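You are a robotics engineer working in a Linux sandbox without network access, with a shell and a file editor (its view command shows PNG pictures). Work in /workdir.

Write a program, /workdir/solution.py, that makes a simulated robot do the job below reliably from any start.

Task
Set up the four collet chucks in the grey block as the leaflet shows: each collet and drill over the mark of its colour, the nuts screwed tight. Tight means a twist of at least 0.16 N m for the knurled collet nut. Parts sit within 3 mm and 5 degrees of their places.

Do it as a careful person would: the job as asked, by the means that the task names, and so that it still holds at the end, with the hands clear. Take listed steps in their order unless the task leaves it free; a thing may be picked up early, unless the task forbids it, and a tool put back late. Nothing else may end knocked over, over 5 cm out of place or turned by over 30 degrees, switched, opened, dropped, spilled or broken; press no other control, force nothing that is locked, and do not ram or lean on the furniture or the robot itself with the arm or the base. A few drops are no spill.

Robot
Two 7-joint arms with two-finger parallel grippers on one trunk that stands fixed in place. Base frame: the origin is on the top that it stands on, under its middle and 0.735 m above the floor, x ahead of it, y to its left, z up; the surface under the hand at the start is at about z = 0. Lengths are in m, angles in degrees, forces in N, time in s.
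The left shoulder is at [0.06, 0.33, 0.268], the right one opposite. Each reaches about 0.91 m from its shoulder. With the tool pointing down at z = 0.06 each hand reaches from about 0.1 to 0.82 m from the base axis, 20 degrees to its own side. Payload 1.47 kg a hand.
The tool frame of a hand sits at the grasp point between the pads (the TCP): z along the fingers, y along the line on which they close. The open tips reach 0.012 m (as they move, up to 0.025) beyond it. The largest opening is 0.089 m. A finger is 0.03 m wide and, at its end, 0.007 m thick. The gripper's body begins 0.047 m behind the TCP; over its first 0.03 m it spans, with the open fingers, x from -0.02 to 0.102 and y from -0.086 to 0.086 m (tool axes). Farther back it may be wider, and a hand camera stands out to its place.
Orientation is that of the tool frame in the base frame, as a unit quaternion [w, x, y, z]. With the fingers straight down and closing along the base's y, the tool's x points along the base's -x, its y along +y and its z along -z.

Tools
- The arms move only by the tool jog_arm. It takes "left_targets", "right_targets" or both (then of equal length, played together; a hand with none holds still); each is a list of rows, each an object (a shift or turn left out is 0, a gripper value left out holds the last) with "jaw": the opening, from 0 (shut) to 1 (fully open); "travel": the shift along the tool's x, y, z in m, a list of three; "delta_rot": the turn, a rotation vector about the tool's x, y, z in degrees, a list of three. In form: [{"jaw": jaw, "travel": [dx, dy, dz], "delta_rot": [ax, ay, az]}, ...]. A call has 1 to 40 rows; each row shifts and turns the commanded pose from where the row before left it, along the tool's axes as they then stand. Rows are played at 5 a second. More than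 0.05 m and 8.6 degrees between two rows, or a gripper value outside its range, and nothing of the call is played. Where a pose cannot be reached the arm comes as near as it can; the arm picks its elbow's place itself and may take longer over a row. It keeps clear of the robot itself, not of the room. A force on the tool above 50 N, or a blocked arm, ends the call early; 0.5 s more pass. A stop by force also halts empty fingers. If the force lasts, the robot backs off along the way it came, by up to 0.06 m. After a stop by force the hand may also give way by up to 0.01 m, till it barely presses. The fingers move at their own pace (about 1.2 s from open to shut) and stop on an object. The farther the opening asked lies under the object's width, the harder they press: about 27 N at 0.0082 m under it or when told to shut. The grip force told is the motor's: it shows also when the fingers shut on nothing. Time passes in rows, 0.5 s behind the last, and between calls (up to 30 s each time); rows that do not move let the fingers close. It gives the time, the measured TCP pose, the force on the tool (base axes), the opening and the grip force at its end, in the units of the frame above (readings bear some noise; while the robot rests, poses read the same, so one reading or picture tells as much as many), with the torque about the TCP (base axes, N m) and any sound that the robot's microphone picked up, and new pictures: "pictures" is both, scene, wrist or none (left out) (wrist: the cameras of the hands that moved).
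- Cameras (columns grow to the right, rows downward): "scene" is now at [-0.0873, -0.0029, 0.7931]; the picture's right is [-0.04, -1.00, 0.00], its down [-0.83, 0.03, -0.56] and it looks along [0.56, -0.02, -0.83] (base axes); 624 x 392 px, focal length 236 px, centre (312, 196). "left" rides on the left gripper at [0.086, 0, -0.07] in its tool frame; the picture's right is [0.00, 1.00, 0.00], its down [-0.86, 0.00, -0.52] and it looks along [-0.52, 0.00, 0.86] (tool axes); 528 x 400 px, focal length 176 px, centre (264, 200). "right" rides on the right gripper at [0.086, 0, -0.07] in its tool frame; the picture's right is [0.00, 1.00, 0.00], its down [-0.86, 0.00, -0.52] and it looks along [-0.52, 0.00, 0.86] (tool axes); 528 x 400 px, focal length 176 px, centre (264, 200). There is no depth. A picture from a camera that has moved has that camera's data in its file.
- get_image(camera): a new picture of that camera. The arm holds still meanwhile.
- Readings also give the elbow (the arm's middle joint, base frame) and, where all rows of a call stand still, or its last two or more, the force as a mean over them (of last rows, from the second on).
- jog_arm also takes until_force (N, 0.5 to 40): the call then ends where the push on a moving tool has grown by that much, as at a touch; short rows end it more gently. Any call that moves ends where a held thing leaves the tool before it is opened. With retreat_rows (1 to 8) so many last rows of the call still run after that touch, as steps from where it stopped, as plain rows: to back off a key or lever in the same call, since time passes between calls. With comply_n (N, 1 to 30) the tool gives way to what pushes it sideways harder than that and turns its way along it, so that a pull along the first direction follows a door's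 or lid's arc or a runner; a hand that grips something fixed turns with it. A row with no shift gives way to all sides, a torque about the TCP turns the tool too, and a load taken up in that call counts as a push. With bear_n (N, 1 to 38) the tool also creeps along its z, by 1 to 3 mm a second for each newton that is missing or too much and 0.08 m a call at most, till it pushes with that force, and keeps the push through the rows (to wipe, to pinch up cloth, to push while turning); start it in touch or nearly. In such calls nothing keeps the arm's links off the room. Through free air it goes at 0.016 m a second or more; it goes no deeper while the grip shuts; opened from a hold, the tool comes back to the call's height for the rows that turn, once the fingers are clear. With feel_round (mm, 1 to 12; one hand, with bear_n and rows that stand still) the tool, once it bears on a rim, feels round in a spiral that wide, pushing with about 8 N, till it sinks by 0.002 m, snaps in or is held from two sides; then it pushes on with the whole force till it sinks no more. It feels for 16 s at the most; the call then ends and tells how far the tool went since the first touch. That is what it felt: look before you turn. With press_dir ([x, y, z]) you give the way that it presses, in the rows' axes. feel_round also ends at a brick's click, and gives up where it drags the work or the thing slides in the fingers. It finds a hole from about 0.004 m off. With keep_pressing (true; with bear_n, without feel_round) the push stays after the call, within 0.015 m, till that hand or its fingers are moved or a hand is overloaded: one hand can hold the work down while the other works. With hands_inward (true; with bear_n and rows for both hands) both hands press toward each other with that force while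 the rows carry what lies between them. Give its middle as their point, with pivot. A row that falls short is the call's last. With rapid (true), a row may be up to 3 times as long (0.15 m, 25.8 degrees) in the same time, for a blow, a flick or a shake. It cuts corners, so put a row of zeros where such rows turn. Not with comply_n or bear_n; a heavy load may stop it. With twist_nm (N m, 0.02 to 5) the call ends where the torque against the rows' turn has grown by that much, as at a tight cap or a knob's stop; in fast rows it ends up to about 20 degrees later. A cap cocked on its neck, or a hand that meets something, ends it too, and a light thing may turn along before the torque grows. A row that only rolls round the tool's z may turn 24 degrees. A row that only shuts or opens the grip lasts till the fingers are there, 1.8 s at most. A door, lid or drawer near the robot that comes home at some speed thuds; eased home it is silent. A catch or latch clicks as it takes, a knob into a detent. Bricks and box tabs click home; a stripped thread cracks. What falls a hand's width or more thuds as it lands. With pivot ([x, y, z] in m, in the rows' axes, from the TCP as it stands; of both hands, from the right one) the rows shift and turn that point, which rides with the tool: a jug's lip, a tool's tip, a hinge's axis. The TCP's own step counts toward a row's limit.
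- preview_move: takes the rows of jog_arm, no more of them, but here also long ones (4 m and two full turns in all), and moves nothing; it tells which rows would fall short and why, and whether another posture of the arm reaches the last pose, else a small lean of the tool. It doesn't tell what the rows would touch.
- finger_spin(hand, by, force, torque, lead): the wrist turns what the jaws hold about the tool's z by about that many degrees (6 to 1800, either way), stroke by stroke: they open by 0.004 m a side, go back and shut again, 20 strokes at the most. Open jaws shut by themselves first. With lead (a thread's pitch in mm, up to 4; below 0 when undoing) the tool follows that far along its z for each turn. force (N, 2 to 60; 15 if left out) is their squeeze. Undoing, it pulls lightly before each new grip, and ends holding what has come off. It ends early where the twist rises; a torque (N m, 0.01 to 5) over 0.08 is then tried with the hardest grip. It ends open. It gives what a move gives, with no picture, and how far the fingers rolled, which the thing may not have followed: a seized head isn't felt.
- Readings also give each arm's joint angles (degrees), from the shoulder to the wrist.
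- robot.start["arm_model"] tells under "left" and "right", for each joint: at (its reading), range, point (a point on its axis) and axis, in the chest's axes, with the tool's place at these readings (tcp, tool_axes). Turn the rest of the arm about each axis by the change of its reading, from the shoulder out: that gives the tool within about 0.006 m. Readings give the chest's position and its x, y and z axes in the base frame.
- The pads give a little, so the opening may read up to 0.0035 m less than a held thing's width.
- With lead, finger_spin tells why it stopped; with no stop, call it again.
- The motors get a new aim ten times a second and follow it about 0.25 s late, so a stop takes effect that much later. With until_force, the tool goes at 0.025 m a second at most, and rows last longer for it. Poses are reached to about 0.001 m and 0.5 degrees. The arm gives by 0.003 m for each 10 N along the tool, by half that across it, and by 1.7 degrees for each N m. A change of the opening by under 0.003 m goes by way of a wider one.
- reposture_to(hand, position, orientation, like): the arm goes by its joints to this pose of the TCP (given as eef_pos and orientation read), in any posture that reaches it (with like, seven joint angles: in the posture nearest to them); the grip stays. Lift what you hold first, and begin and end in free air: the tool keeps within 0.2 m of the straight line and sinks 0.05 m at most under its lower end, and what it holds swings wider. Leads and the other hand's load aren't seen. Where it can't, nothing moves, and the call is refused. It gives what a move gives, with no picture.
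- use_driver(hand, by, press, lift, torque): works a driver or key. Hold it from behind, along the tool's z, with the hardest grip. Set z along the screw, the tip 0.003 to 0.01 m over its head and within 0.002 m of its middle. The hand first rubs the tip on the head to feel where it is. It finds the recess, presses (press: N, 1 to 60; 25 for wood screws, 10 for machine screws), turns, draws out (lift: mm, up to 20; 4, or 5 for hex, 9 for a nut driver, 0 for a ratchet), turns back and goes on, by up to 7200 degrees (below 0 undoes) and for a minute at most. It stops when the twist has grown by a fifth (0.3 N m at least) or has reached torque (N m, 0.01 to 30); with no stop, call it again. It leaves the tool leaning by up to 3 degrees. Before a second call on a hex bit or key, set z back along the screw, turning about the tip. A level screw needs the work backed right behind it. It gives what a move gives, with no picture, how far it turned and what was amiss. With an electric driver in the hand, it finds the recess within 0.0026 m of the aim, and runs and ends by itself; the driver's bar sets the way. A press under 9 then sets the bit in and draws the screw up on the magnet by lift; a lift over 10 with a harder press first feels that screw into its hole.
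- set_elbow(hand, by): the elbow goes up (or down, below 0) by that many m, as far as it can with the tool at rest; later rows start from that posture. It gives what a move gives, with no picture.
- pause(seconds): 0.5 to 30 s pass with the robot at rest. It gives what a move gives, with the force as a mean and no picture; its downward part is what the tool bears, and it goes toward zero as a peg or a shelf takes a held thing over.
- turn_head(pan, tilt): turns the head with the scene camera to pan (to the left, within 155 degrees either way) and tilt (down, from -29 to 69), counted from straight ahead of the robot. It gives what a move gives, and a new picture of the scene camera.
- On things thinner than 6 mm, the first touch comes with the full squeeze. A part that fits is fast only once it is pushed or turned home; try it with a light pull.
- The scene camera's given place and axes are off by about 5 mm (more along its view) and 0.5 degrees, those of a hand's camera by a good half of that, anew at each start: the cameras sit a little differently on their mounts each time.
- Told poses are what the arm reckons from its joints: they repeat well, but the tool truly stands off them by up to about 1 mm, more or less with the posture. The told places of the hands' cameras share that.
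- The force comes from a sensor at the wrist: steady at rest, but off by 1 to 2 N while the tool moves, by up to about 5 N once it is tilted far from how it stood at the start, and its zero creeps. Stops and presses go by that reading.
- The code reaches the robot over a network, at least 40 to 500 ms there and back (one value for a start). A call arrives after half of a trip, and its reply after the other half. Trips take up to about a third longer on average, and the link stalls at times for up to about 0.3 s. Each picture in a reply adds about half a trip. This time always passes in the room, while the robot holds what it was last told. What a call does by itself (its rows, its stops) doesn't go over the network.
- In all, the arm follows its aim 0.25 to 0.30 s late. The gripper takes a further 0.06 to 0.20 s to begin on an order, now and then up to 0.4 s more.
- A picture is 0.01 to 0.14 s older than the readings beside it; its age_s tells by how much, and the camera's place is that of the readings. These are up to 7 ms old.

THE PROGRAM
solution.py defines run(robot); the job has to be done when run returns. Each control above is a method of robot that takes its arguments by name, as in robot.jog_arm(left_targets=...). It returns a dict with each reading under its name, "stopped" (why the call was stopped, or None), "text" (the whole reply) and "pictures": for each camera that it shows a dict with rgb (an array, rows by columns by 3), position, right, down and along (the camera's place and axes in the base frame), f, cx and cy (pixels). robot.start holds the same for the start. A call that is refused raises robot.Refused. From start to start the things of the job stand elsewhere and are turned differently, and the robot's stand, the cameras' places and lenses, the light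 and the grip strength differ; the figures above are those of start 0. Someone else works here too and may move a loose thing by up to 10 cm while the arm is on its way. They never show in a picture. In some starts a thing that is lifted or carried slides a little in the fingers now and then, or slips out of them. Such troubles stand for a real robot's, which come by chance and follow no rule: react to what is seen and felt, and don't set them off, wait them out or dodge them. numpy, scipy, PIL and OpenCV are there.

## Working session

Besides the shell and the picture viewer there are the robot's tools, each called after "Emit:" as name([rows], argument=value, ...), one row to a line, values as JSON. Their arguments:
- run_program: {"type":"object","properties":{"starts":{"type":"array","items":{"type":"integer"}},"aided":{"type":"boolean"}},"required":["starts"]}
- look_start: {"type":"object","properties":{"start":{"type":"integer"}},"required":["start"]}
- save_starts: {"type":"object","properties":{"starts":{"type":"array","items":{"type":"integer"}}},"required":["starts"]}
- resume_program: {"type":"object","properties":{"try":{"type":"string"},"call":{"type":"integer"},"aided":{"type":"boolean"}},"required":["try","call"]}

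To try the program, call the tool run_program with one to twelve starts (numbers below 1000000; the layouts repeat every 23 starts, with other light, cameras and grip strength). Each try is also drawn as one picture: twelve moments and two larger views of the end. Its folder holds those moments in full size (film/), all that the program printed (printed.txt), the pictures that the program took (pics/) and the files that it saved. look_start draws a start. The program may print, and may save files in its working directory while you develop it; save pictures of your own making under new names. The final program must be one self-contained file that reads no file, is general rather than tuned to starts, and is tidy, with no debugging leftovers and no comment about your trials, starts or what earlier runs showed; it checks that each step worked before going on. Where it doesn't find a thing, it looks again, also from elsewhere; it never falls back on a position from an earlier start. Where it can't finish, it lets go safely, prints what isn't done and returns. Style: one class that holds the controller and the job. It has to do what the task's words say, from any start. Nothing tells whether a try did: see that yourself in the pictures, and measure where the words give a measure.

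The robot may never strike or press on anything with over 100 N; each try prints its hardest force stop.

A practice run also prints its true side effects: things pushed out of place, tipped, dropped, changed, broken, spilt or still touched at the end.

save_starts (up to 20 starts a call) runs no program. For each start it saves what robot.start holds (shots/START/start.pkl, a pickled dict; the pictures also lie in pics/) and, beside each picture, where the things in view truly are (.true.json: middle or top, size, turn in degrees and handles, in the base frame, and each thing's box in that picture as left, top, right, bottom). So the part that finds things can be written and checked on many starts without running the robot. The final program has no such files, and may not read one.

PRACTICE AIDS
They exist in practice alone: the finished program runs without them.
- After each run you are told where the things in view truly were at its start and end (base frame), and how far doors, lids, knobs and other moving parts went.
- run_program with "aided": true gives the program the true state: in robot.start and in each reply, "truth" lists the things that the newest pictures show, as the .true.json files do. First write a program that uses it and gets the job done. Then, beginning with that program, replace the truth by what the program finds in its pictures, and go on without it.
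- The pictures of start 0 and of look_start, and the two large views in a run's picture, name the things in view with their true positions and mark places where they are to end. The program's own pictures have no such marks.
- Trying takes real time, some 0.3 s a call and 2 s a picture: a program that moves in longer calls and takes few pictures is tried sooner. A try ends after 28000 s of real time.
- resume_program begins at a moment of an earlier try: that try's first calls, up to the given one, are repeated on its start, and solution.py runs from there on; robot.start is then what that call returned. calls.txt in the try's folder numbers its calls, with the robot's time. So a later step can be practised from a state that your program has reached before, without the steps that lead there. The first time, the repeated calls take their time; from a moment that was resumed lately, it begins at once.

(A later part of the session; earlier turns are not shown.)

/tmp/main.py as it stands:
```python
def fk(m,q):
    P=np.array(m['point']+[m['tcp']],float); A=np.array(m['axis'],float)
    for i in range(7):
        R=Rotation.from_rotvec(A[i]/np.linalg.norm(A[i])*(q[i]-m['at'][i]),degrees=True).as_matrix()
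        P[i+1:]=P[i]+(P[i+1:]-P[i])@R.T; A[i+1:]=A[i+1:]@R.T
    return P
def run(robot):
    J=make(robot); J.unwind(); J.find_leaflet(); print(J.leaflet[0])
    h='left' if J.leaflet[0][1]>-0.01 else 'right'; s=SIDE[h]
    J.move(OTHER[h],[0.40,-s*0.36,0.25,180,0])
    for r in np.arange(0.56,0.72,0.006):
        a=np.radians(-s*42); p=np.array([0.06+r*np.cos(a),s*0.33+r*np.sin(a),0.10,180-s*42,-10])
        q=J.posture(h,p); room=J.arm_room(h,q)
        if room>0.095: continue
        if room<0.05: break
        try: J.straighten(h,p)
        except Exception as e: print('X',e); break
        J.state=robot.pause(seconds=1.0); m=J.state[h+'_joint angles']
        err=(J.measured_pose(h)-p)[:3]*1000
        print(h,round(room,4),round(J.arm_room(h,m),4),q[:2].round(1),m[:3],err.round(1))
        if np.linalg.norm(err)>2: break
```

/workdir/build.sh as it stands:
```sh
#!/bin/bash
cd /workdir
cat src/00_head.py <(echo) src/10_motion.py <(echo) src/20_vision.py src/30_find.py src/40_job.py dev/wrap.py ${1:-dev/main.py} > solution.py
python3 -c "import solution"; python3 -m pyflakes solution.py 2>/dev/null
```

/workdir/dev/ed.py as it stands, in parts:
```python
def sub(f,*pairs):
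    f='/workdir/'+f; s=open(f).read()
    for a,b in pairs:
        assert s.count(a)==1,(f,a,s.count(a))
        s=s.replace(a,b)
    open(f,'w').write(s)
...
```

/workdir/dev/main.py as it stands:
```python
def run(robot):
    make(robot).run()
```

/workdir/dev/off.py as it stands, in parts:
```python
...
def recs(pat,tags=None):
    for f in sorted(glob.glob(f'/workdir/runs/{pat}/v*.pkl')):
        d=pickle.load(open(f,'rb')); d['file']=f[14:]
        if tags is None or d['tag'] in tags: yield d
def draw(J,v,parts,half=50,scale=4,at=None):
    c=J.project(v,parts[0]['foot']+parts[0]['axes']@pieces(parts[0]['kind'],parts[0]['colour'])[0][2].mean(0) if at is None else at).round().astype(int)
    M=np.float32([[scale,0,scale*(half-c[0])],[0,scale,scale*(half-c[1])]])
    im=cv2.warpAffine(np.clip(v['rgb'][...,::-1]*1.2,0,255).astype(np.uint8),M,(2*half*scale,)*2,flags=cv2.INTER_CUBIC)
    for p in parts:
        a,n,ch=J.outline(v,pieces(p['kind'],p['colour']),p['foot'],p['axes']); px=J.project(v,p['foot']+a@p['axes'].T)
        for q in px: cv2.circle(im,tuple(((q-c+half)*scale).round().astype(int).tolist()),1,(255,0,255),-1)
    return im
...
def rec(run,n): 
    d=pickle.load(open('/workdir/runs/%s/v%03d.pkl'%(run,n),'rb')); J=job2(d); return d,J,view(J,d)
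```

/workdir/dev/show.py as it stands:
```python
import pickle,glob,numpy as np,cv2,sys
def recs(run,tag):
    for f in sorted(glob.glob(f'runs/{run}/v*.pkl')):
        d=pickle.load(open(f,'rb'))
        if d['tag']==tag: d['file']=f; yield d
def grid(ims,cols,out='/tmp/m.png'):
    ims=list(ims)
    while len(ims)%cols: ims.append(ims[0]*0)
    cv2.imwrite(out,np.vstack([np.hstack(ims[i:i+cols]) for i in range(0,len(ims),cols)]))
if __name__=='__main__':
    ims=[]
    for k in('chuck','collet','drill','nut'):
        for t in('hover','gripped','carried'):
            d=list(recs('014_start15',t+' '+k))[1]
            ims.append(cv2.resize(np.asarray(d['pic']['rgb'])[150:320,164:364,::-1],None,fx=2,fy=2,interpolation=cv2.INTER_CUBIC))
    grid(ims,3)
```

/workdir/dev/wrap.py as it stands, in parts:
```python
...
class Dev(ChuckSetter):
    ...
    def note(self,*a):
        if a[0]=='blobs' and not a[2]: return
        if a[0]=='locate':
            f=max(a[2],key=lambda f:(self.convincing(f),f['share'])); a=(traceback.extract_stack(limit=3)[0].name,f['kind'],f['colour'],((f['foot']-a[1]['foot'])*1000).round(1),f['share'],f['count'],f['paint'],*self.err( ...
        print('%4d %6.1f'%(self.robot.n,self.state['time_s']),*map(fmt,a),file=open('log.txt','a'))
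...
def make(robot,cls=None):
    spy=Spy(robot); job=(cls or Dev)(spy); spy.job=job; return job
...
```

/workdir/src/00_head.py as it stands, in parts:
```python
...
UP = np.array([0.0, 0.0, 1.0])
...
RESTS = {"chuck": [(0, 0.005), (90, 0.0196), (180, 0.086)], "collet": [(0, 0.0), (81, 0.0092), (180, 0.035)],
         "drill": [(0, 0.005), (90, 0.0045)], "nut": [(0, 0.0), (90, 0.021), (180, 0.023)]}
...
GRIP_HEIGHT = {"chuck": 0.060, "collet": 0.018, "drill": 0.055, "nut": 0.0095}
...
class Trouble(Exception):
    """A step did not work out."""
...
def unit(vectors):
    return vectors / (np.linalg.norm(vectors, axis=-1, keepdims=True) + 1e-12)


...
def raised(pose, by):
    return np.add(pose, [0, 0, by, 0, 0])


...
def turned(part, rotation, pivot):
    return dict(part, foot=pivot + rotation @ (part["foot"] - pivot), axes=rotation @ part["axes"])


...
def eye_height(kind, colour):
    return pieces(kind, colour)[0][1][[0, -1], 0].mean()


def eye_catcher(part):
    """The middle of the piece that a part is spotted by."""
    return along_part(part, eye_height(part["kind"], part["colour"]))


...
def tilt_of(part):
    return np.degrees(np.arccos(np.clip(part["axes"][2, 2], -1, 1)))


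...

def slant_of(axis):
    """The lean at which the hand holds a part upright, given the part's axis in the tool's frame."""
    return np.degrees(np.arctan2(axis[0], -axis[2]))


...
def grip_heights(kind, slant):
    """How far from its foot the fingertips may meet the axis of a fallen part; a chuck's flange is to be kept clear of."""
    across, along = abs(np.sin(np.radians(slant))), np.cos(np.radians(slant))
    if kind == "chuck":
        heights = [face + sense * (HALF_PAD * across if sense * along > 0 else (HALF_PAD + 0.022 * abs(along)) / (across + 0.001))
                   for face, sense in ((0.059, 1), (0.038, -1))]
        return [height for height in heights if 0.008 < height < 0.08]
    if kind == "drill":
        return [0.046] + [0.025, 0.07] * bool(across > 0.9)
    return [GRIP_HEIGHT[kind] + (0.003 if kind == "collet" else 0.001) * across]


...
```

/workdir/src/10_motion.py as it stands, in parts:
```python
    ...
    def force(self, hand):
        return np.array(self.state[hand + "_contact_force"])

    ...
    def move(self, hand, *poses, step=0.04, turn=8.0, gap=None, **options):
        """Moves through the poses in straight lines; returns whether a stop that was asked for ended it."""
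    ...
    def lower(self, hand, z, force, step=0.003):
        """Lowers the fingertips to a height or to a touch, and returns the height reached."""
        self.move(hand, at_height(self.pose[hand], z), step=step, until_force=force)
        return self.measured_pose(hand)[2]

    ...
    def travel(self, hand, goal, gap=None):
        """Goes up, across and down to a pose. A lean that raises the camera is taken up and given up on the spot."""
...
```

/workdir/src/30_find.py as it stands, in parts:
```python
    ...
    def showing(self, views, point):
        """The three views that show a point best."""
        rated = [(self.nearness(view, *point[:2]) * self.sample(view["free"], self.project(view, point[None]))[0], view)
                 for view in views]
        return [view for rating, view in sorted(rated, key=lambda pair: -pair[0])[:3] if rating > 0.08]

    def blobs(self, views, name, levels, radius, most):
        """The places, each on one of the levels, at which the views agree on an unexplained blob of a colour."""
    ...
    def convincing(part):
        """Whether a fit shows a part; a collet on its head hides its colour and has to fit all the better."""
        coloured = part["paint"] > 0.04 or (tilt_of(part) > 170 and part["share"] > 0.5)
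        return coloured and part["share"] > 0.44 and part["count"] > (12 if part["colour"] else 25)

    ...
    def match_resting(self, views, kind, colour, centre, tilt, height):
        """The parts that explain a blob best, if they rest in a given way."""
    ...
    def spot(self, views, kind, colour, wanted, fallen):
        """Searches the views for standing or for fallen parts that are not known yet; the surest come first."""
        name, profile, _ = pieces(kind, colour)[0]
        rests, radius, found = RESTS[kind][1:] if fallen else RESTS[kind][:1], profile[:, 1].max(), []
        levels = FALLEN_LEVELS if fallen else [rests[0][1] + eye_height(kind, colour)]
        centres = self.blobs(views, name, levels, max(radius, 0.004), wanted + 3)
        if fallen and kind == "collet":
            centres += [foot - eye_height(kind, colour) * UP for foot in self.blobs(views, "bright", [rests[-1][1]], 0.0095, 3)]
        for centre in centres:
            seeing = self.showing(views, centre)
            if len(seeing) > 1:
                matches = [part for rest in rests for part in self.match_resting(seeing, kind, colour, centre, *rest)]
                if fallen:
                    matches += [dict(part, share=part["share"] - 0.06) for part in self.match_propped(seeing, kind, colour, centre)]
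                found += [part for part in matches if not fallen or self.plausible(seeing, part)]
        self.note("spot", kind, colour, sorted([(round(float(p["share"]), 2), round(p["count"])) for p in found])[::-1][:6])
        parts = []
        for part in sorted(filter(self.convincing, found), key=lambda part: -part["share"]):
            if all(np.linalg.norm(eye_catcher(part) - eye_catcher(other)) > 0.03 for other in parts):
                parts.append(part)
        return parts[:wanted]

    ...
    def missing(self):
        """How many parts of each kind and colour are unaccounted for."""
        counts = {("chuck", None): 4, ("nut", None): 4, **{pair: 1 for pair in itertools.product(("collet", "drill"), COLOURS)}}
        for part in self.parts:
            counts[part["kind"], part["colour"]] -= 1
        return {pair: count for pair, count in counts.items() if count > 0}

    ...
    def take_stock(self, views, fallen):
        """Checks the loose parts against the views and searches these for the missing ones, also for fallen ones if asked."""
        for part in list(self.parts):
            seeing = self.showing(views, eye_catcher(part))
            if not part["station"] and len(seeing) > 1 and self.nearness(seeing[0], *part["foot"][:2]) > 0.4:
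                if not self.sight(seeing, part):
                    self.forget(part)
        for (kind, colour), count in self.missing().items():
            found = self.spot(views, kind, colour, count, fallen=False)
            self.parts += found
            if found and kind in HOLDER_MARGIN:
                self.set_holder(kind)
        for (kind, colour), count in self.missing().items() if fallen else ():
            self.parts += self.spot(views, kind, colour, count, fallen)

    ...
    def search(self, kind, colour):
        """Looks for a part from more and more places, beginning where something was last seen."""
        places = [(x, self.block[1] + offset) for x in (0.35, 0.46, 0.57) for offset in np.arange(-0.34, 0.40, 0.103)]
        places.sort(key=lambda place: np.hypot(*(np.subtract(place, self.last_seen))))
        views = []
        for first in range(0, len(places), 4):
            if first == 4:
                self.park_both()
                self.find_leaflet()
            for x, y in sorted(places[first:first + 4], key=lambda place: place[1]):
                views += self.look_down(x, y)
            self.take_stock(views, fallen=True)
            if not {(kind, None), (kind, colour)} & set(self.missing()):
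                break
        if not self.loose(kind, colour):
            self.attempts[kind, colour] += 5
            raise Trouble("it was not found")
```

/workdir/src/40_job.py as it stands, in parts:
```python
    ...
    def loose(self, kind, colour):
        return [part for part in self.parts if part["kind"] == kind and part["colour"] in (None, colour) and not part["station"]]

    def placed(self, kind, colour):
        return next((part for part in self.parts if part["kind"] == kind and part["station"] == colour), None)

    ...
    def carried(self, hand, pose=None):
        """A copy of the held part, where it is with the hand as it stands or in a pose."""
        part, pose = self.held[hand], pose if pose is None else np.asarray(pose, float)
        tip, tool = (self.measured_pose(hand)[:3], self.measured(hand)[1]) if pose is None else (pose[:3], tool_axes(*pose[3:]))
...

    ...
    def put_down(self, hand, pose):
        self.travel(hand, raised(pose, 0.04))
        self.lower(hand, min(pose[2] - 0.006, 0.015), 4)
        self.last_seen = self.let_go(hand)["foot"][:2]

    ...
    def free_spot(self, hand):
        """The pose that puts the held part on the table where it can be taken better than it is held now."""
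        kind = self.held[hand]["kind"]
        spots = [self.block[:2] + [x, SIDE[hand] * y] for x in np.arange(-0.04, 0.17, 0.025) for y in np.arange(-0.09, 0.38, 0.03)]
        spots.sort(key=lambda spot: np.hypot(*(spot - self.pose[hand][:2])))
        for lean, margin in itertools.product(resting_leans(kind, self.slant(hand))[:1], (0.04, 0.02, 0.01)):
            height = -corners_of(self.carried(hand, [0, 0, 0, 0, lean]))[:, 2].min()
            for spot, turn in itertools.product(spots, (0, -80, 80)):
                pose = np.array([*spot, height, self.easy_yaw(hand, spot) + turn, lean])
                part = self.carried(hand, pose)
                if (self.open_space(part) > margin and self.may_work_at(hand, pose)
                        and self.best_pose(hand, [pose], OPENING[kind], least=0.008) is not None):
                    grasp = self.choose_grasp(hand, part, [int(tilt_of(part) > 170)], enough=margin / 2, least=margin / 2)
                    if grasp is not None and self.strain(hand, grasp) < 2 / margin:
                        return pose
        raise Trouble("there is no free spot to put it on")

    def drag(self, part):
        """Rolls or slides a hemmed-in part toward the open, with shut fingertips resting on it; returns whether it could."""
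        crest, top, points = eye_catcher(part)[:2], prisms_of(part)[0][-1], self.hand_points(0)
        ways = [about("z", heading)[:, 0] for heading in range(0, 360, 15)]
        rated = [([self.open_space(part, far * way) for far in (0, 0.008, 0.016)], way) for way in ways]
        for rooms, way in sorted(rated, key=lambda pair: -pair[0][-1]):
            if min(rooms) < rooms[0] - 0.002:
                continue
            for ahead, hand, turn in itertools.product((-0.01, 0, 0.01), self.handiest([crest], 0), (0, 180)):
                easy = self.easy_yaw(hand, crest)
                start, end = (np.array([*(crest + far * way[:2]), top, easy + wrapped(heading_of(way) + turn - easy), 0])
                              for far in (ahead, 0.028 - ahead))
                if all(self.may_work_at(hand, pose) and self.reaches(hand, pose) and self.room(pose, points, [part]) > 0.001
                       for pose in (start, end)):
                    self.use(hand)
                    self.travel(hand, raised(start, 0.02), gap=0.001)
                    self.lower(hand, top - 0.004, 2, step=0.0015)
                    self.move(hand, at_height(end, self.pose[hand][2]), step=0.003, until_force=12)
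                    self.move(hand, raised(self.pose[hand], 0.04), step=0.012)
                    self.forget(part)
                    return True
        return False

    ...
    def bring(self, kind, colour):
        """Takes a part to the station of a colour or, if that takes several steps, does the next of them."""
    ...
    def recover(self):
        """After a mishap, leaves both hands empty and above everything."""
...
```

```bash
cd /workdir && awk '$1>=334 && $1<=600' runs/024_start2/log.txt | grep -E "blobs|spot|recovered|yellow" | cut -c1-150 | head -70
```

```text
 334  569.8 DROP collet yellow [460.51, 218.8, 128.3] [([0.491, 0.43, 0.018], 180)]
 336  575.0 == recovered v078
 346  583.6 spot collet yellow []
 346  583.6 blobs bright [0.28, 0.19, 0.14]
 346  583.6 spot collet yellow []
 346  583.6 stock 3.23 {('collet', 'yellow'): 1} []
 360  606.5 spot collet yellow []
 360  606.5 blobs bright [0.28, 0.28, 0.24]
 360  606.5 spot collet yellow [(0.18, 24), (0.17, 16), (0.16, 22), (0.13, 14), (0.12, 16), (0.1, 7)]
 360  606.5 stock 7.31 {('collet', 'yellow'): 1} []
 378  643.1 sight drill yellow [-0.1, 0.1, -0.0] 0.78 34.67 0.76 err [-0.7, -0.3, -0.1] tilt 0 yaw 101.0
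 378  643.1 spot collet yellow []
 378  643.1 blobs bright [0.25, 0.22, 0.19]
 378  643.1 spot collet yellow [(0.12, 12), (0.09, 14), (0.09, 7), (0.08, 13), (0.08, 9), (0.08, 6)]
 378  643.1 stock 9.16 {('collet', 'yellow'): 1} []
 396  681.6 sight drill yellow [-0.0, 0.0, -0.0] 0.76 33.67 0.76 err [-0.7, -0.3, -0.1] tilt 0 yaw 101.0
 396  681.6 spot collet yellow []
 396  681.6 blobs bright [0.26, 0.24, 0.24]
 396  681.6 spot collet yellow [(0.19, 20), (0.15, 14), (0.14, 11), (0.1, 15), (0.1, 11), (0.1, 7)]
 396  681.6 stock 8.63 {('collet', 'yellow'): 1} []
 409  706.2 sight drill yellow [-0.0, 0.0, -0.0] 0.76 33.67 0.76 err [-0.7, -0.3, -0.1] tilt 0 yaw 101.0
 409  706.2 spot collet yellow []
 409  706.2 blobs bright [0.24, 0.19, 0.19]
 409  706.2 spot collet yellow [(0.1, 15), (0.1, 11), (0.1, 7), (0.09, 7), (0.07, 13)]
 409  706.2 stock 9.89 {('collet', 'yellow'): 1} []
 417  723.8 sight drill yellow [-0.0, 0.0, -0.0] 0.76 33.67 0.76 err [-0.8, -0.3, -0.1] tilt 0 yaw 101.0
 417  723.8 spot collet yellow []
 417  723.8 blobs bright [0.24, 0.19, 0.18]
 417  723.8 spot collet yellow [(0.34, 16), (0.16, 6), (0.11, 4), (0.1, 15), (0.1, 11), (0.1, 7)]
 417  723.8 stock 10.7 {('collet', 'yellow'): 1} []
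 418  736.7 == recovered v102
 437  763.7 == recovered v104
 447  774.6 spot collet yellow []
 447  774.6 blobs green [0.32]
 447  774.6 spot collet green [(0.97, 60)]
 447  774.6 blobs bright [0.26, 0.23, 0.17]
 447  774.6 spot collet yellow [(0.19, 11), (0.15, 20), (0.15, 14), (0.14, 12), (0.14, 9), (0.13, 8)]
 447  774.6 stock 5.01 {('collet', 'yellow'): 1} []
 481  832.9 == recovered v114
 491  843.4 spot collet yellow []
 491  843.4 blobs blue [0.33]
 491  843.4 spot collet blue [(0.92, 54)]
 491  843.4 blobs bright [0.27, 0.24, 0.17]
 491  843.4 spot collet yellow [(0.19, 16), (0.18, 18), (0.16, 18), (0.16, 16), (0.14, 14), (0.13, 10)]
 491  843.4 stock 4.45 {('collet', 'yellow'): 1} []
 519  886.1 spot collet yellow []
 519  886.1 blobs yellow [0.05]
 519  886.1 blobs bright [0.28, 0.16, 0.16]
 519  886.1 spot collet yellow [(0.55, 65), (0.5, 54), (0.48, 57), (0.23, 17), (0.18, 14), (0.17, 15)]
 519  886.1 stock 4.98 {} [('collet', 'yellow', [490.0, 431.0, 33.0], [0.02, -0.04, -1.0])]
 519  886.1 == bring collet yellow v126
 524  900.0 sight collet yellow [-0.1, -0.9, 0.0] 0.7 80.0 0.03 err [-0.9, -0.4, -2.1] tilt 180 yaw -81.0
 527  903.5 sight collet yellow [-0.5, -0.4, 0.1] 0.54 77.0 0.11 err [-1.4, -0.8, -2.0] tilt 180 yaw -81.0
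 530  907.6 TROUBLE <run_path>.Trouble: there is no free spot to put it on ['set_all', 'bring', 'bring', 'bring', 'free_spot']
 533  921.7 == recovered v128
 543  932.9 spot collet yellow []
 543  932.9 blobs bright [0.26, 0.23, 0.16]
 543  932.9 spot collet yellow [(0.19, 24), (0.18, 12), (0.17, 19), (0.17, 19), (0.16, 11), (0.15, 16)]
 543  932.9 stock 3.69 {('collet', 'yellow'): 1} []
 557  955.6 sight drill yellow [0.5, 0.4, -0.0] 0.72 29.33 0.72 err [-0.3, 0.1, -0.1] tilt 0 yaw 101.0
 557  955.6 spot collet yellow []
 557  955.6 blobs yellow [0.05]
 557  955.6 blobs bright [0.23, 0.2, 0.18]
 557  955.6 spot collet yellow [(0.14, 28), (0.14, 28), (0.12, 12), (0.11, 11), (0.11, 11), (0.11, 8)]
 557  955.6 stock 8.14 {('collet', 'yellow'): 1} []
 565  973.2 sight drill yellow [-0.5, -0.0, -0.0] 0.75 33.33 0.72 err [-0.8, 0.1, -0.1] tilt 0 yaw 101.0
 565  973.2 spot collet yellow []
 565  973.2 blobs yellow [0.03]
 565  973.2 blobs bright [0.27, 0.23, 0.18]
 565  973.2 spot collet yellow [(0.14, 26), (0.14, 25), (0.13, 13), (0.12, 12), (0.09, 7), (0.08, 6)]
```

```bash
cd /workdir && cat > /tmp/a.py <<'E'
exec(open('dev/off.py').read())
ims=[]
for run,ns,c in (('024_start2',range(79,83),(0.491,0.43,0.018)),('024_start3',None,(0.449,0.25,0.018))):
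    if ns is None:
        ns=[int(d['file'][-7:-4]) for d in recs(run,['look_down']) if 307<d['call']<=320]
    V=[rec(run,n) for n in ns]; J=V[-1][1]; views=[v for _,_,v in V]
    J.note=lambda *a:print(*a)
    b=J.blobs(views,'bright',[0.035],0.0095,12); print(np.array(b)*1000)
    for v in views:
        ims.append(draw(J,v,[],half=40,scale=4,at=np.array(c)))
    seeing=J.showing(views,np.array(c))
    for p in J.match_resting(seeing,'collet','yellow',np.array(c),180,0.035): print(p['foot']*1000,p['share'],p['count'],p['paint'],p['likeness'])
grid(ims,4)
E
python3 /tmp/a.py
```

```text
blobs bright [0.27, 0.19, 0.14, 0.14, 0.12, 0.12, 0.11, 0.11, 0.11, 0.09, 0.09, 0.08]
[[ 519.5   -22.71   35.  ]
 [ 140.    290.79   35.  ]
 [ 597.5   500.79   35.  ]
 [ 603.5   349.29   35.  ]
 [ 416.   -138.21   35.  ]
 [ 485.    433.29   35.  ]
 [ 603.5   151.29   35.  ]
 [ 158.    175.29   35.  ]
 [ 603.5   253.29   35.  ]
 [ 198.5   169.29   35.  ]
 [ 297.5   167.79   35.  ]
 [ 300.5    28.29   35.  ]]
[489.83 428.95  34.99] 0.6274509803921569 64.0 0.07888349514563107 0.6718209346657572
blobs bright [0.27, 0.23, 0.19, 0.18, 0.15, 0.15, 0.14, 0.1, 0.1, 0.08, 0.08, 0.08]
[[222.5  264.41  35.  ]
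 [446.   246.41  35.  ]
 [605.   346.91  35.  ]
 [140.   360.41  35.  ]
 [605.   250.91  35.  ]
 [599.   499.91  35.  ]
 [140.   298.91  35.  ]
 [335.   436.91  35.  ]
 [290.   258.41  35.  ]
 [366.5  235.91  35.  ]
 [467.   144.41  35.  ]
 [414.5  208.91  35.  ]]
[450.31 250.53  35.  ] 0.46311475409836067 37.666666666666664 0.0 0.6281122658050782
```

View /tmp/m.png

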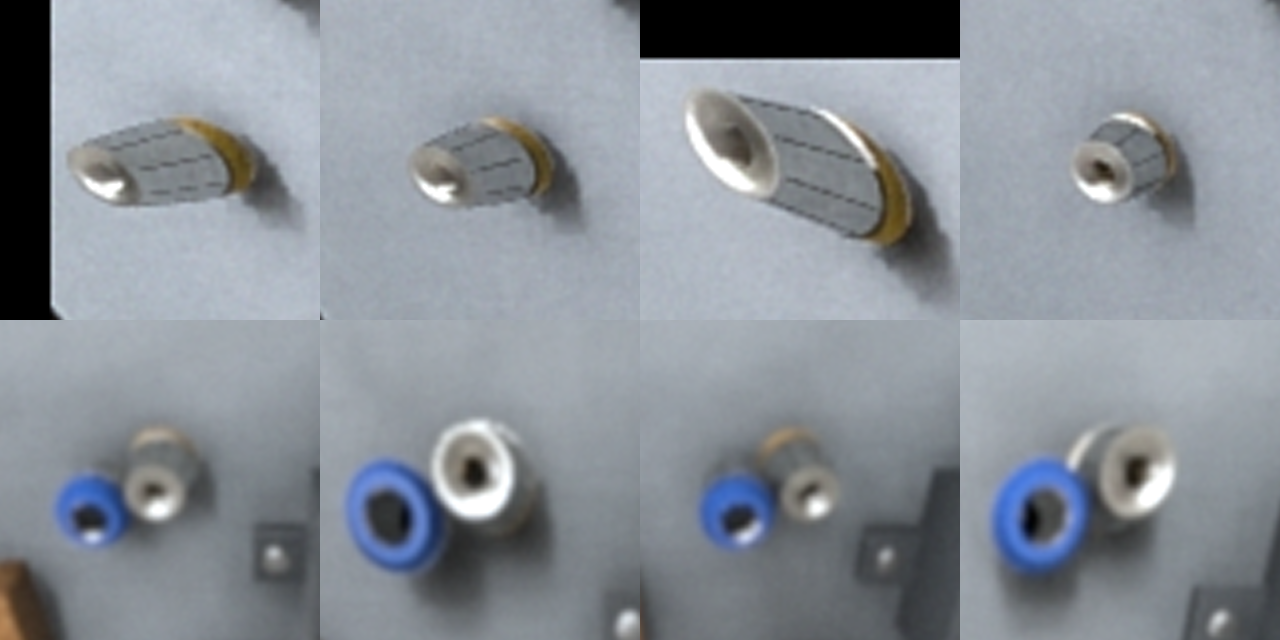

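```bash
cd /workdir && cp -r src src_v5 && cat > /tmp/e.py <<'E'
exec(open('dev/ed.py').read())
sub('src/30_find.py',
('''        rests, radius, found = RESTS[kind][1:] if fallen else RESTS[kind][:1], profile[:, 1].max(), []
''','''        rests, radius, found = RESTS[kind] if fallen else RESTS[kind][:1], profile[:, 1].max(), []
'''),
('''        centres = self.blobs(views, name, levels, max(radius, 0.004), wanted + 3)
        if fallen and kind == "collet":
            centres += [foot - eye_height(kind, colour) * UP for foot in self.blobs(views, "bright", [rests[-1][1]], 0.0095, 3)]
        for centre in centres:
            seeing = self.showing(views, centre)
            if len(seeing) > 1:
                matches = [part for rest in rests for part in self.match_resting(seeing, kind, colour, centre, *rest)]
                if fallen:
''','''        leads = [(centre, rests) for centre in self.blobs(views, name, levels, max(radius, 0.004), wanted + 3)]
        if fallen and kind == "collet":
            feet = self.blobs(views, "bright", [rests[-1][1]], 0.0095, 12)
            leads += [(foot - eye_height(kind, colour) * UP, rests[-1:]) for foot in feet]
        for centre, ways in leads:
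            seeing = self.showing(views, centre)
            if len(seeing) > 1:
                matches = [part for rest in ways for part in self.match_resting(seeing, kind, colour, centre, *rest)]
                if len(ways) > 1:
'''),
('''        """Whether a fit shows a part; a collet on its head hides its colour and has to fit all the better."""
        coloured = part["paint"] > 0.04 or (tilt_of(part) > 170 and part["share"] > 0.5)
''','''        """Whether a fit shows a part; a collet on its head hides its colour, so more of its outline has to be seen."""
        coloured = part["paint"] > 0.04 or (tilt_of(part) > 170 and part["count"] > 28)
'''),
('''            found = self.spot(views, kind, colour, count, fallen=False)
''','''            # A nut looks much the same either way up, so a fallen one is told by comparing all its ways to rest.
            found = [] if fallen and kind == "nut" else self.spot(views, kind, colour, count, fallen=False)
'''),
('''            if not {(kind, None), (kind, colour)} & set(self.missing()):
                break
''','''            if self.loose(kind, colour) and (first or (kind, None) not in self.missing()):
                return
'''),
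('''        if not self.loose(kind, colour):
            self.attempts[kind, colour] += 5
            raise Trouble("it was not found")''','''        self.attempts[kind, colour] += 5
        raise Trouble("it was not found")'''))
sub('src/00_head.py',
('''def slant_of(axis):''','''def settled(part):
    """A part as it comes to rest on the table."""
    tilt, height = min(RESTS[part["kind"]], key=lambda rest: abs(rest[0] - tilt_of(part)))
    hinge = unit(np.cross(UP, part["axes"][:, 2]))
    part = turned(part, cv2.Rodrigues(np.radians(tilt - tilt_of(part)) * hinge)[0], eye_catcher(part))
    return dict(part, foot=np.append(part["foot"][:2], height))


def slant_of(axis):'''),
('''    return [GRIP_HEIGHT[kind] + (0.003 if kind == "collet" else 0.001) * across]
''','''    middle = GRIP_HEIGHT[kind] + (0.003 if kind == "collet" else 0.001) * across
    return [middle] + [middle - 0.01, middle + 0.01] * bool(across > 0.9)
'''))
sub('src/40_job.py',
('''        self.travel(hand, raised(pose, 0.04))
        self.lower(hand, min(pose[2] - 0.006, 0.015), 4)
''','''        self.travel(hand, raised(pose, 0.08))
        self.lower(hand, min(pose[2] - 0.006, 0.015), 4)
'''),
('''                part = self.carried(hand, pose)
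                if (self.open''','''                part = settled(self.carried(hand, pose))
                if (self.open'''),
('''                    self.lower(hand, top - 0.004, 2, step=0.0015)
''','''                    self.lower(hand, top - 0.004, 3, step=0.0015)
                    self.move(hand, raised(self.pose[hand], -0.002))
                    self.note("drag", self.pose[hand] * 1000, top * 1000, self.force(hand))
'''),
('''until_force=12)
''','''until_force=15)
                    self.note("drag", self.pose[hand] * 1000, top * 1000, self.force(hand))
'''))
E
python3 /tmp/e.py; ls runs/024_start1/s0[12]*.pkl runs/024_start3/s02[89]* runs/024_start11/s01[6-9]*; cat dev/m_torque.py
```

```text
runs/024_start1/s0106.pkl
runs/024_start1/s0122.pkl
runs/024_start1/s0136.pkl
runs/024_start1/s0147.pkl
runs/024_start1/s0161.pkl
runs/024_start1/s0171.pkl
runs/024_start1/s0188.pkl
runs/024_start1/s0205.pkl
runs/024_start1/s0222.pkl
runs/024_start1/s0239.pkl
runs/024_start1/s0256.pkl
runs/024_start11/s0167.pkl
runs/024_start11/s0185.pkl
runs/024_start11/s0186.pkl
runs/024_start3/s0286.pkl
runs/024_start3/s0296.pkl
def run(robot):
    J=make(robot); J.__dict__.update(pickle.loads(SNAP)); h='left'
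    J.tighten('blue'); nut=J.placed('nut','blue'); c=nut['foot'][:2]
    P=lambda y:np.array([*c,SCREWING_HEIGHT,y,SCREWING_LEAN])
    def yaw():
        T=robot.get_image(camera=h)['truth']; return [(t['name'][-3:],t['yaw']) for t in T if np.linalg.norm(t['centre'][:2]-c)<.01 and t['name'][-3:] in('nut','uck')]
    def go(y0,d,n):
        J.move(h,P(y0),step=.01); t0=J.twist(h,c); J.set_gap(h,0); print('from',yaw())
        for i in range(1,n+1): J.move(h,P(y0+d*i)); print(d*i,round(J.twist(h,c)-t0,2),yaw() if i%2==0 else '',end='; ')
        J.set_gap(h,.05); print('after',yaw())
    J.move(h,P(180),step=.01); go(180,3,10); go(245,-6,14)
```

```bash
cd /workdir && cat > dev/snaps.py <<'E'
"""usage: snaps.py main.py run:call:code ..."""
import sys
print('SNAPS={')
for a in sys.argv[1:]:
    run,n,code=a.split(':',2); n=int(n)
    t=[float(l.split()[1]) for l in open('/workdir/runs/%s/calls.txt'%run) if l.split()[0]==str(n)][0]
    print('%r:(%r,%r),'%(t,open('/workdir/runs/%s/s%04d.pkl'%(run,n),'rb').read(),code))
print('''}
def run(robot):
    blob,code=SNAPS[min(SNAPS,key=lambda t:abs(t-robot.start['time_s']))]
    J=make(robot); d=pickle.loads(blob); J.__dict__.update(d)
    def until(kind,colour,n=5):
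        for i in range(n):
            if J.placed(kind,colour): break
            try:
                if i or not J.loose(kind,colour): J.search(kind,colour)
                J.bring(kind,colour)
            except (Trouble,robot.Refused) as e:
                print(e); J.recover()
        print('placed',bool(J.placed(kind,colour)))
    exec(code)
''')
E
python3 dev/snaps.py "024_start1:147:until('chuck','red',4)" "024_start11:185:until('collet','red',4)" "024_start3:296:until('collet','yellow',4)" > /tmp/main.py; ./build.sh /tmp/main.py; grep -E "^ (147|185|296) .*==" runs/024_start{1,11,3}/log.txt
```

```text
runs/024_start1/log.txt: 147  234.0 == bring chuck yellow v041
runs/024_start11/log.txt: 185  286.5 == bring collet red v047
runs/024_start3/log.txt: 296  469.5 == bring collet yellow v074
```

Emit:
resume_program(try="024_start1", call=147, aided=true)

```text
start 1: the program ran to its end; ended at 325 s after 43 calls; force stops 0; side effects: none; picture: runs/025_start1/film.png
truly, at the start (base frame, m): collet chuck middle [0.493, -0.28, 0.048], turned 127.0 degrees; six millimetre collet middle [0.56, 0.243, 0.018], turned 80.0 degrees; six millimetre drill middle [0.341, 0.365, 0.05], turned 106.0 degrees; collet chuck middle [0.539, -0.21, 0.048], turned 77.0 degrees; eight millimetre collet middle [0.469, 0.41, 0.018], turned 91.0 degrees; eight millimetre drill middle [0.32, 0.438, 0.053], turned 106.0 degrees; collet chuck middle [0.426, -0.236, 0.048], turned 157.0 degrees; ten millimetre collet middle [0.546, 0.303, 0.018], turned 107.0 degrees; ten millimetre drill middle [0.351, 0.329, 0.056], turned 106.0 degrees; collet chuck middle [0.472, -0.166, 0.048], turned 22.0 degrees; twelve millimetre collet middle [0.37, 0.207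, 0.018], turned 71.0 degrees; twelve millimetre drill middle [0.33, 0.402, 0.059], turned 106.0 degrees; knurled collet nut middle [0.484, -0.076, 0.012], turned 13.0 degrees; knurled collet nut middle [0.467, 0.012, 0.012], turned 23.0 degrees; knurled collet nut middle [0.549, 0.048, 0.012], turned -16.0 degrees; knurled collet nut middle [0.532, 0.121, 0.012], turned 34.0 degrees
truly, at the end (base frame, m): collet chuck middle [0.41, -0.072, 0.049], turned 90.0 degrees; six millimetre collet middle [0.56, 0.243, 0.018], turned 80.0 degrees; six millimetre drill middle [0.341, 0.365, 0.05], turned 106.0 degrees; collet chuck middle [0.41, 0.078, 0.049], turned 90.0 degrees; eight millimetre collet middle [0.469, 0.41, 0.018], turned 91.0 degrees; eight millimetre drill middle [0.32, 0.438, 0.053], turned 106.0 degrees; collet chuck middle [0.365, -0.18, 0.02], turned 87.0 degrees; ten millimetre collet middle [0.546, 0.303, 0.018], turned 107.0 degrees; ten millimetre drill middle [0.351, 0.329, 0.056], turned 106.0 degrees; collet chuck middle [0.41, 0.153, 0.049], turned 91.0 degrees; twelve millimetre collet middle [0.37, 0.207, 0.018], turned 71.0 degrees; twelve millimetre drill middle [0.33, 0.402, 0.059], turned 106.0 degrees; knurled collet nut middle [0.484, -0.076, 0.012], turned 13.0 degrees; knurled collet nut middle [0.467, 0.012, 0.012], turned 23.0 degrees; knurled collet nut middle [0.549, 0.048, 0.012], turned -16.0 degrees; knurled collet nut middle [0.532, 0.121, 0.012], turned 34.0 degrees
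there is no free spot to put it on
The chuck could not be put back: there is no free spot to put it on
placed True
```

Emit:
resume_program(try="024_start11", call=185, aided=true)

```text
start 11: the program ran to its end; ended at 451 s after 93 calls; force stops 0; side effects: none; picture: runs/026_start11/film.png
truly, at the start (base frame, m): collet chuck middle [0.512, -0.258, 0.048], turned 172.0 degrees; six millimetre collet middle [0.529, 0.234, 0.018], turned 93.0 degrees; six millimetre drill middle [0.375, 0.298, 0.05], turned 97.0 degrees; collet chuck middle [0.495, -0.176, 0.048], turned 122.0 degrees; eight millimetre collet middle [0.443, 0.396, 0.018], turned 99.0 degrees; eight millimetre drill middle [0.366, 0.373, 0.053], turned 97.0 degrees; collet chuck middle [0.434, -0.274, 0.048], turned -158.0 degrees; ten millimetre collet middle [0.538, 0.314, 0.018], turned 54.0 degrees; ten millimetre drill middle [0.38, 0.26, 0.056], turned 97.0 degrees; collet chuck middle [0.417, -0.192, 0.048], turned 67.0 degrees; twelve millimetre collet middle [0.577, 0.165, 0.018], turned 82.0 degrees; twelve millimetre drill middle [0.371, 0.335, 0.059], turned 97.0 degrees; knurled collet nut middle [0.48, -0.09, 0.012], turned -16.0 degrees; knurled collet nut middle [0.487, -0.014, 0.012], turned -23.0 degrees; knurled collet nut middle [0.502, 0.078, 0.012], turned -4.0 degrees; knurled collet nut middle [0.511, 0.141, 0.012], turned -6.0 degrees
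truly, at the end (base frame, m): collet chuck middle [0.41, 0.002, 0.049], turned 90.0 degrees; six millimetre collet middle [0.41, -0.072, 0.088], turned 176.0 degrees; collet chuck middle [0.41, 0.153, 0.049], turned 90.0 degrees; eight millimetre collet middle [0.443, 0.396, 0.018], turned 99.0 degrees; eight millimetre drill middle [0.366, 0.373, 0.053], turned 97.0 degrees; collet chuck middle [0.41, -0.073, 0.049], turned -89.0 degrees; ten millimetre collet middle [0.538, 0.314, 0.018], turned 54.0 degrees; ten millimetre drill middle [0.38, 0.26, 0.056], turned 97.0 degrees; collet chuck middle [0.41, 0.078, 0.049], turned 90.0 degrees; twelve millimetre collet middle [0.577, 0.165, 0.018], turned 82.0 degrees; twelve millimetre drill middle [0.371, 0.335, 0.059], turned 97.0 degrees; knurled collet nut middle [0.48, -0.09, 0.012], turned -16.0 degrees; knurled collet nut middle [0.487, -0.014, 0.012], turned -23.0 degrees; knurled collet nut middle [0.502, 0.078, 0.012], turned -4.0 degrees; knurled collet nut middle [0.519, 0.22, 0.012], turned -50.0 degrees; chuck board middle [0.465, -0.225, 0.017], turned 102.0 degrees
placed True
```

Emit:
resume_program(try="024_start3", call=296, aided=true)

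```text
start 3: the program ran to its end; ended at 618 s after 89 calls; force stops 0; side effects: none; picture: runs/027_start3/film.png
truly, at the start (base frame, m): collet chuck middle [0.507, -0.275, 0.048], turned 150.0 degrees; six millimetre collet middle [0.563, 0.285, 0.018], turned 82.0 degrees; six millimetre drill middle [0.373, 0.365, 0.05], turned 97.0 degrees; collet chuck middle [0.522, -0.192, 0.048], turned 100.0 degrees; eight millimetre collet middle [0.51, 0.325, 0.018], turned 86.0 degrees; eight millimetre drill middle [0.364, 0.44, 0.053], turned 97.0 degrees; collet chuck middle [0.428, -0.26, 0.048], turned 180.0 degrees; ten millimetre collet middle [0.468, 0.342, 0.018], turned 92.0 degrees; ten millimetre drill middle [0.378, 0.327, 0.056], turned 97.0 degrees; collet chuck middle [0.443, -0.178, 0.048], turned 45.0 degrees; twelve millimetre collet middle [0.44, 0.27, 0.018], turned 63.0 degrees; twelve millimetre drill middle [0.368, 0.403, 0.059], turned 97.0 degrees; knurled collet nut middle [0.549, -0.096, 0.012], turned -32.0 degrees; knurled collet nut middle [0.541, -0.005, 0.012], turned 8.0 degrees; knurled collet nut middle [0.471, 0.158, 0.012], turned 5.0 degrees; knurled collet nut middle [0.555, 0.106, 0.012], turned -39.0 degrees
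truly, at the end (base frame, m): collet chuck middle [0.41, -0.072, 0.049], turned 89.0 degrees; six millimetre collet middle [0.41, -0.073, 0.088], turned 92.0 degrees; collet chuck middle [0.41, 0.078, 0.049], turned 90.0 degrees; eight millimetre collet middle [0.41, 0.003, 0.088], turned -15.0 degrees; eight millimetre drill middle [0.364, 0.44, 0.053], turned 97.0 degrees; collet chuck middle [0.41, 0.002, 0.049], turned -90.0 degrees; ten millimetre collet middle [0.468, 0.342, 0.018], turned 92.0 degrees; ten millimetre drill middle [0.378, 0.327, 0.056], turned 97.0 degrees; collet chuck middle [0.41, 0.152, 0.049], turned 91.0 degrees; twelve millimetre collet middle [0.439, 0.273, 0.018], turned 64.0 degrees; twelve millimetre drill middle [0.368, 0.403, 0.059], turned 97.0 degrees; knurled collet nut middle [0.549, -0.096, 0.012], turned -32.0 degrees; knurled collet nut middle [0.541, -0.005, 0.012], turned 8.0 degrees; knurled collet nut middle [0.471, 0.158, 0.012], turned 5.0 degrees; knurled collet nut middle [0.555, 0.106, 0.012], turned -39.0 degrees; leaflet middle [0.233, 0.049, 0.133], turned 81.0 degrees
it is no longer where it was seen
it is no longer where it was seen
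placed True
```

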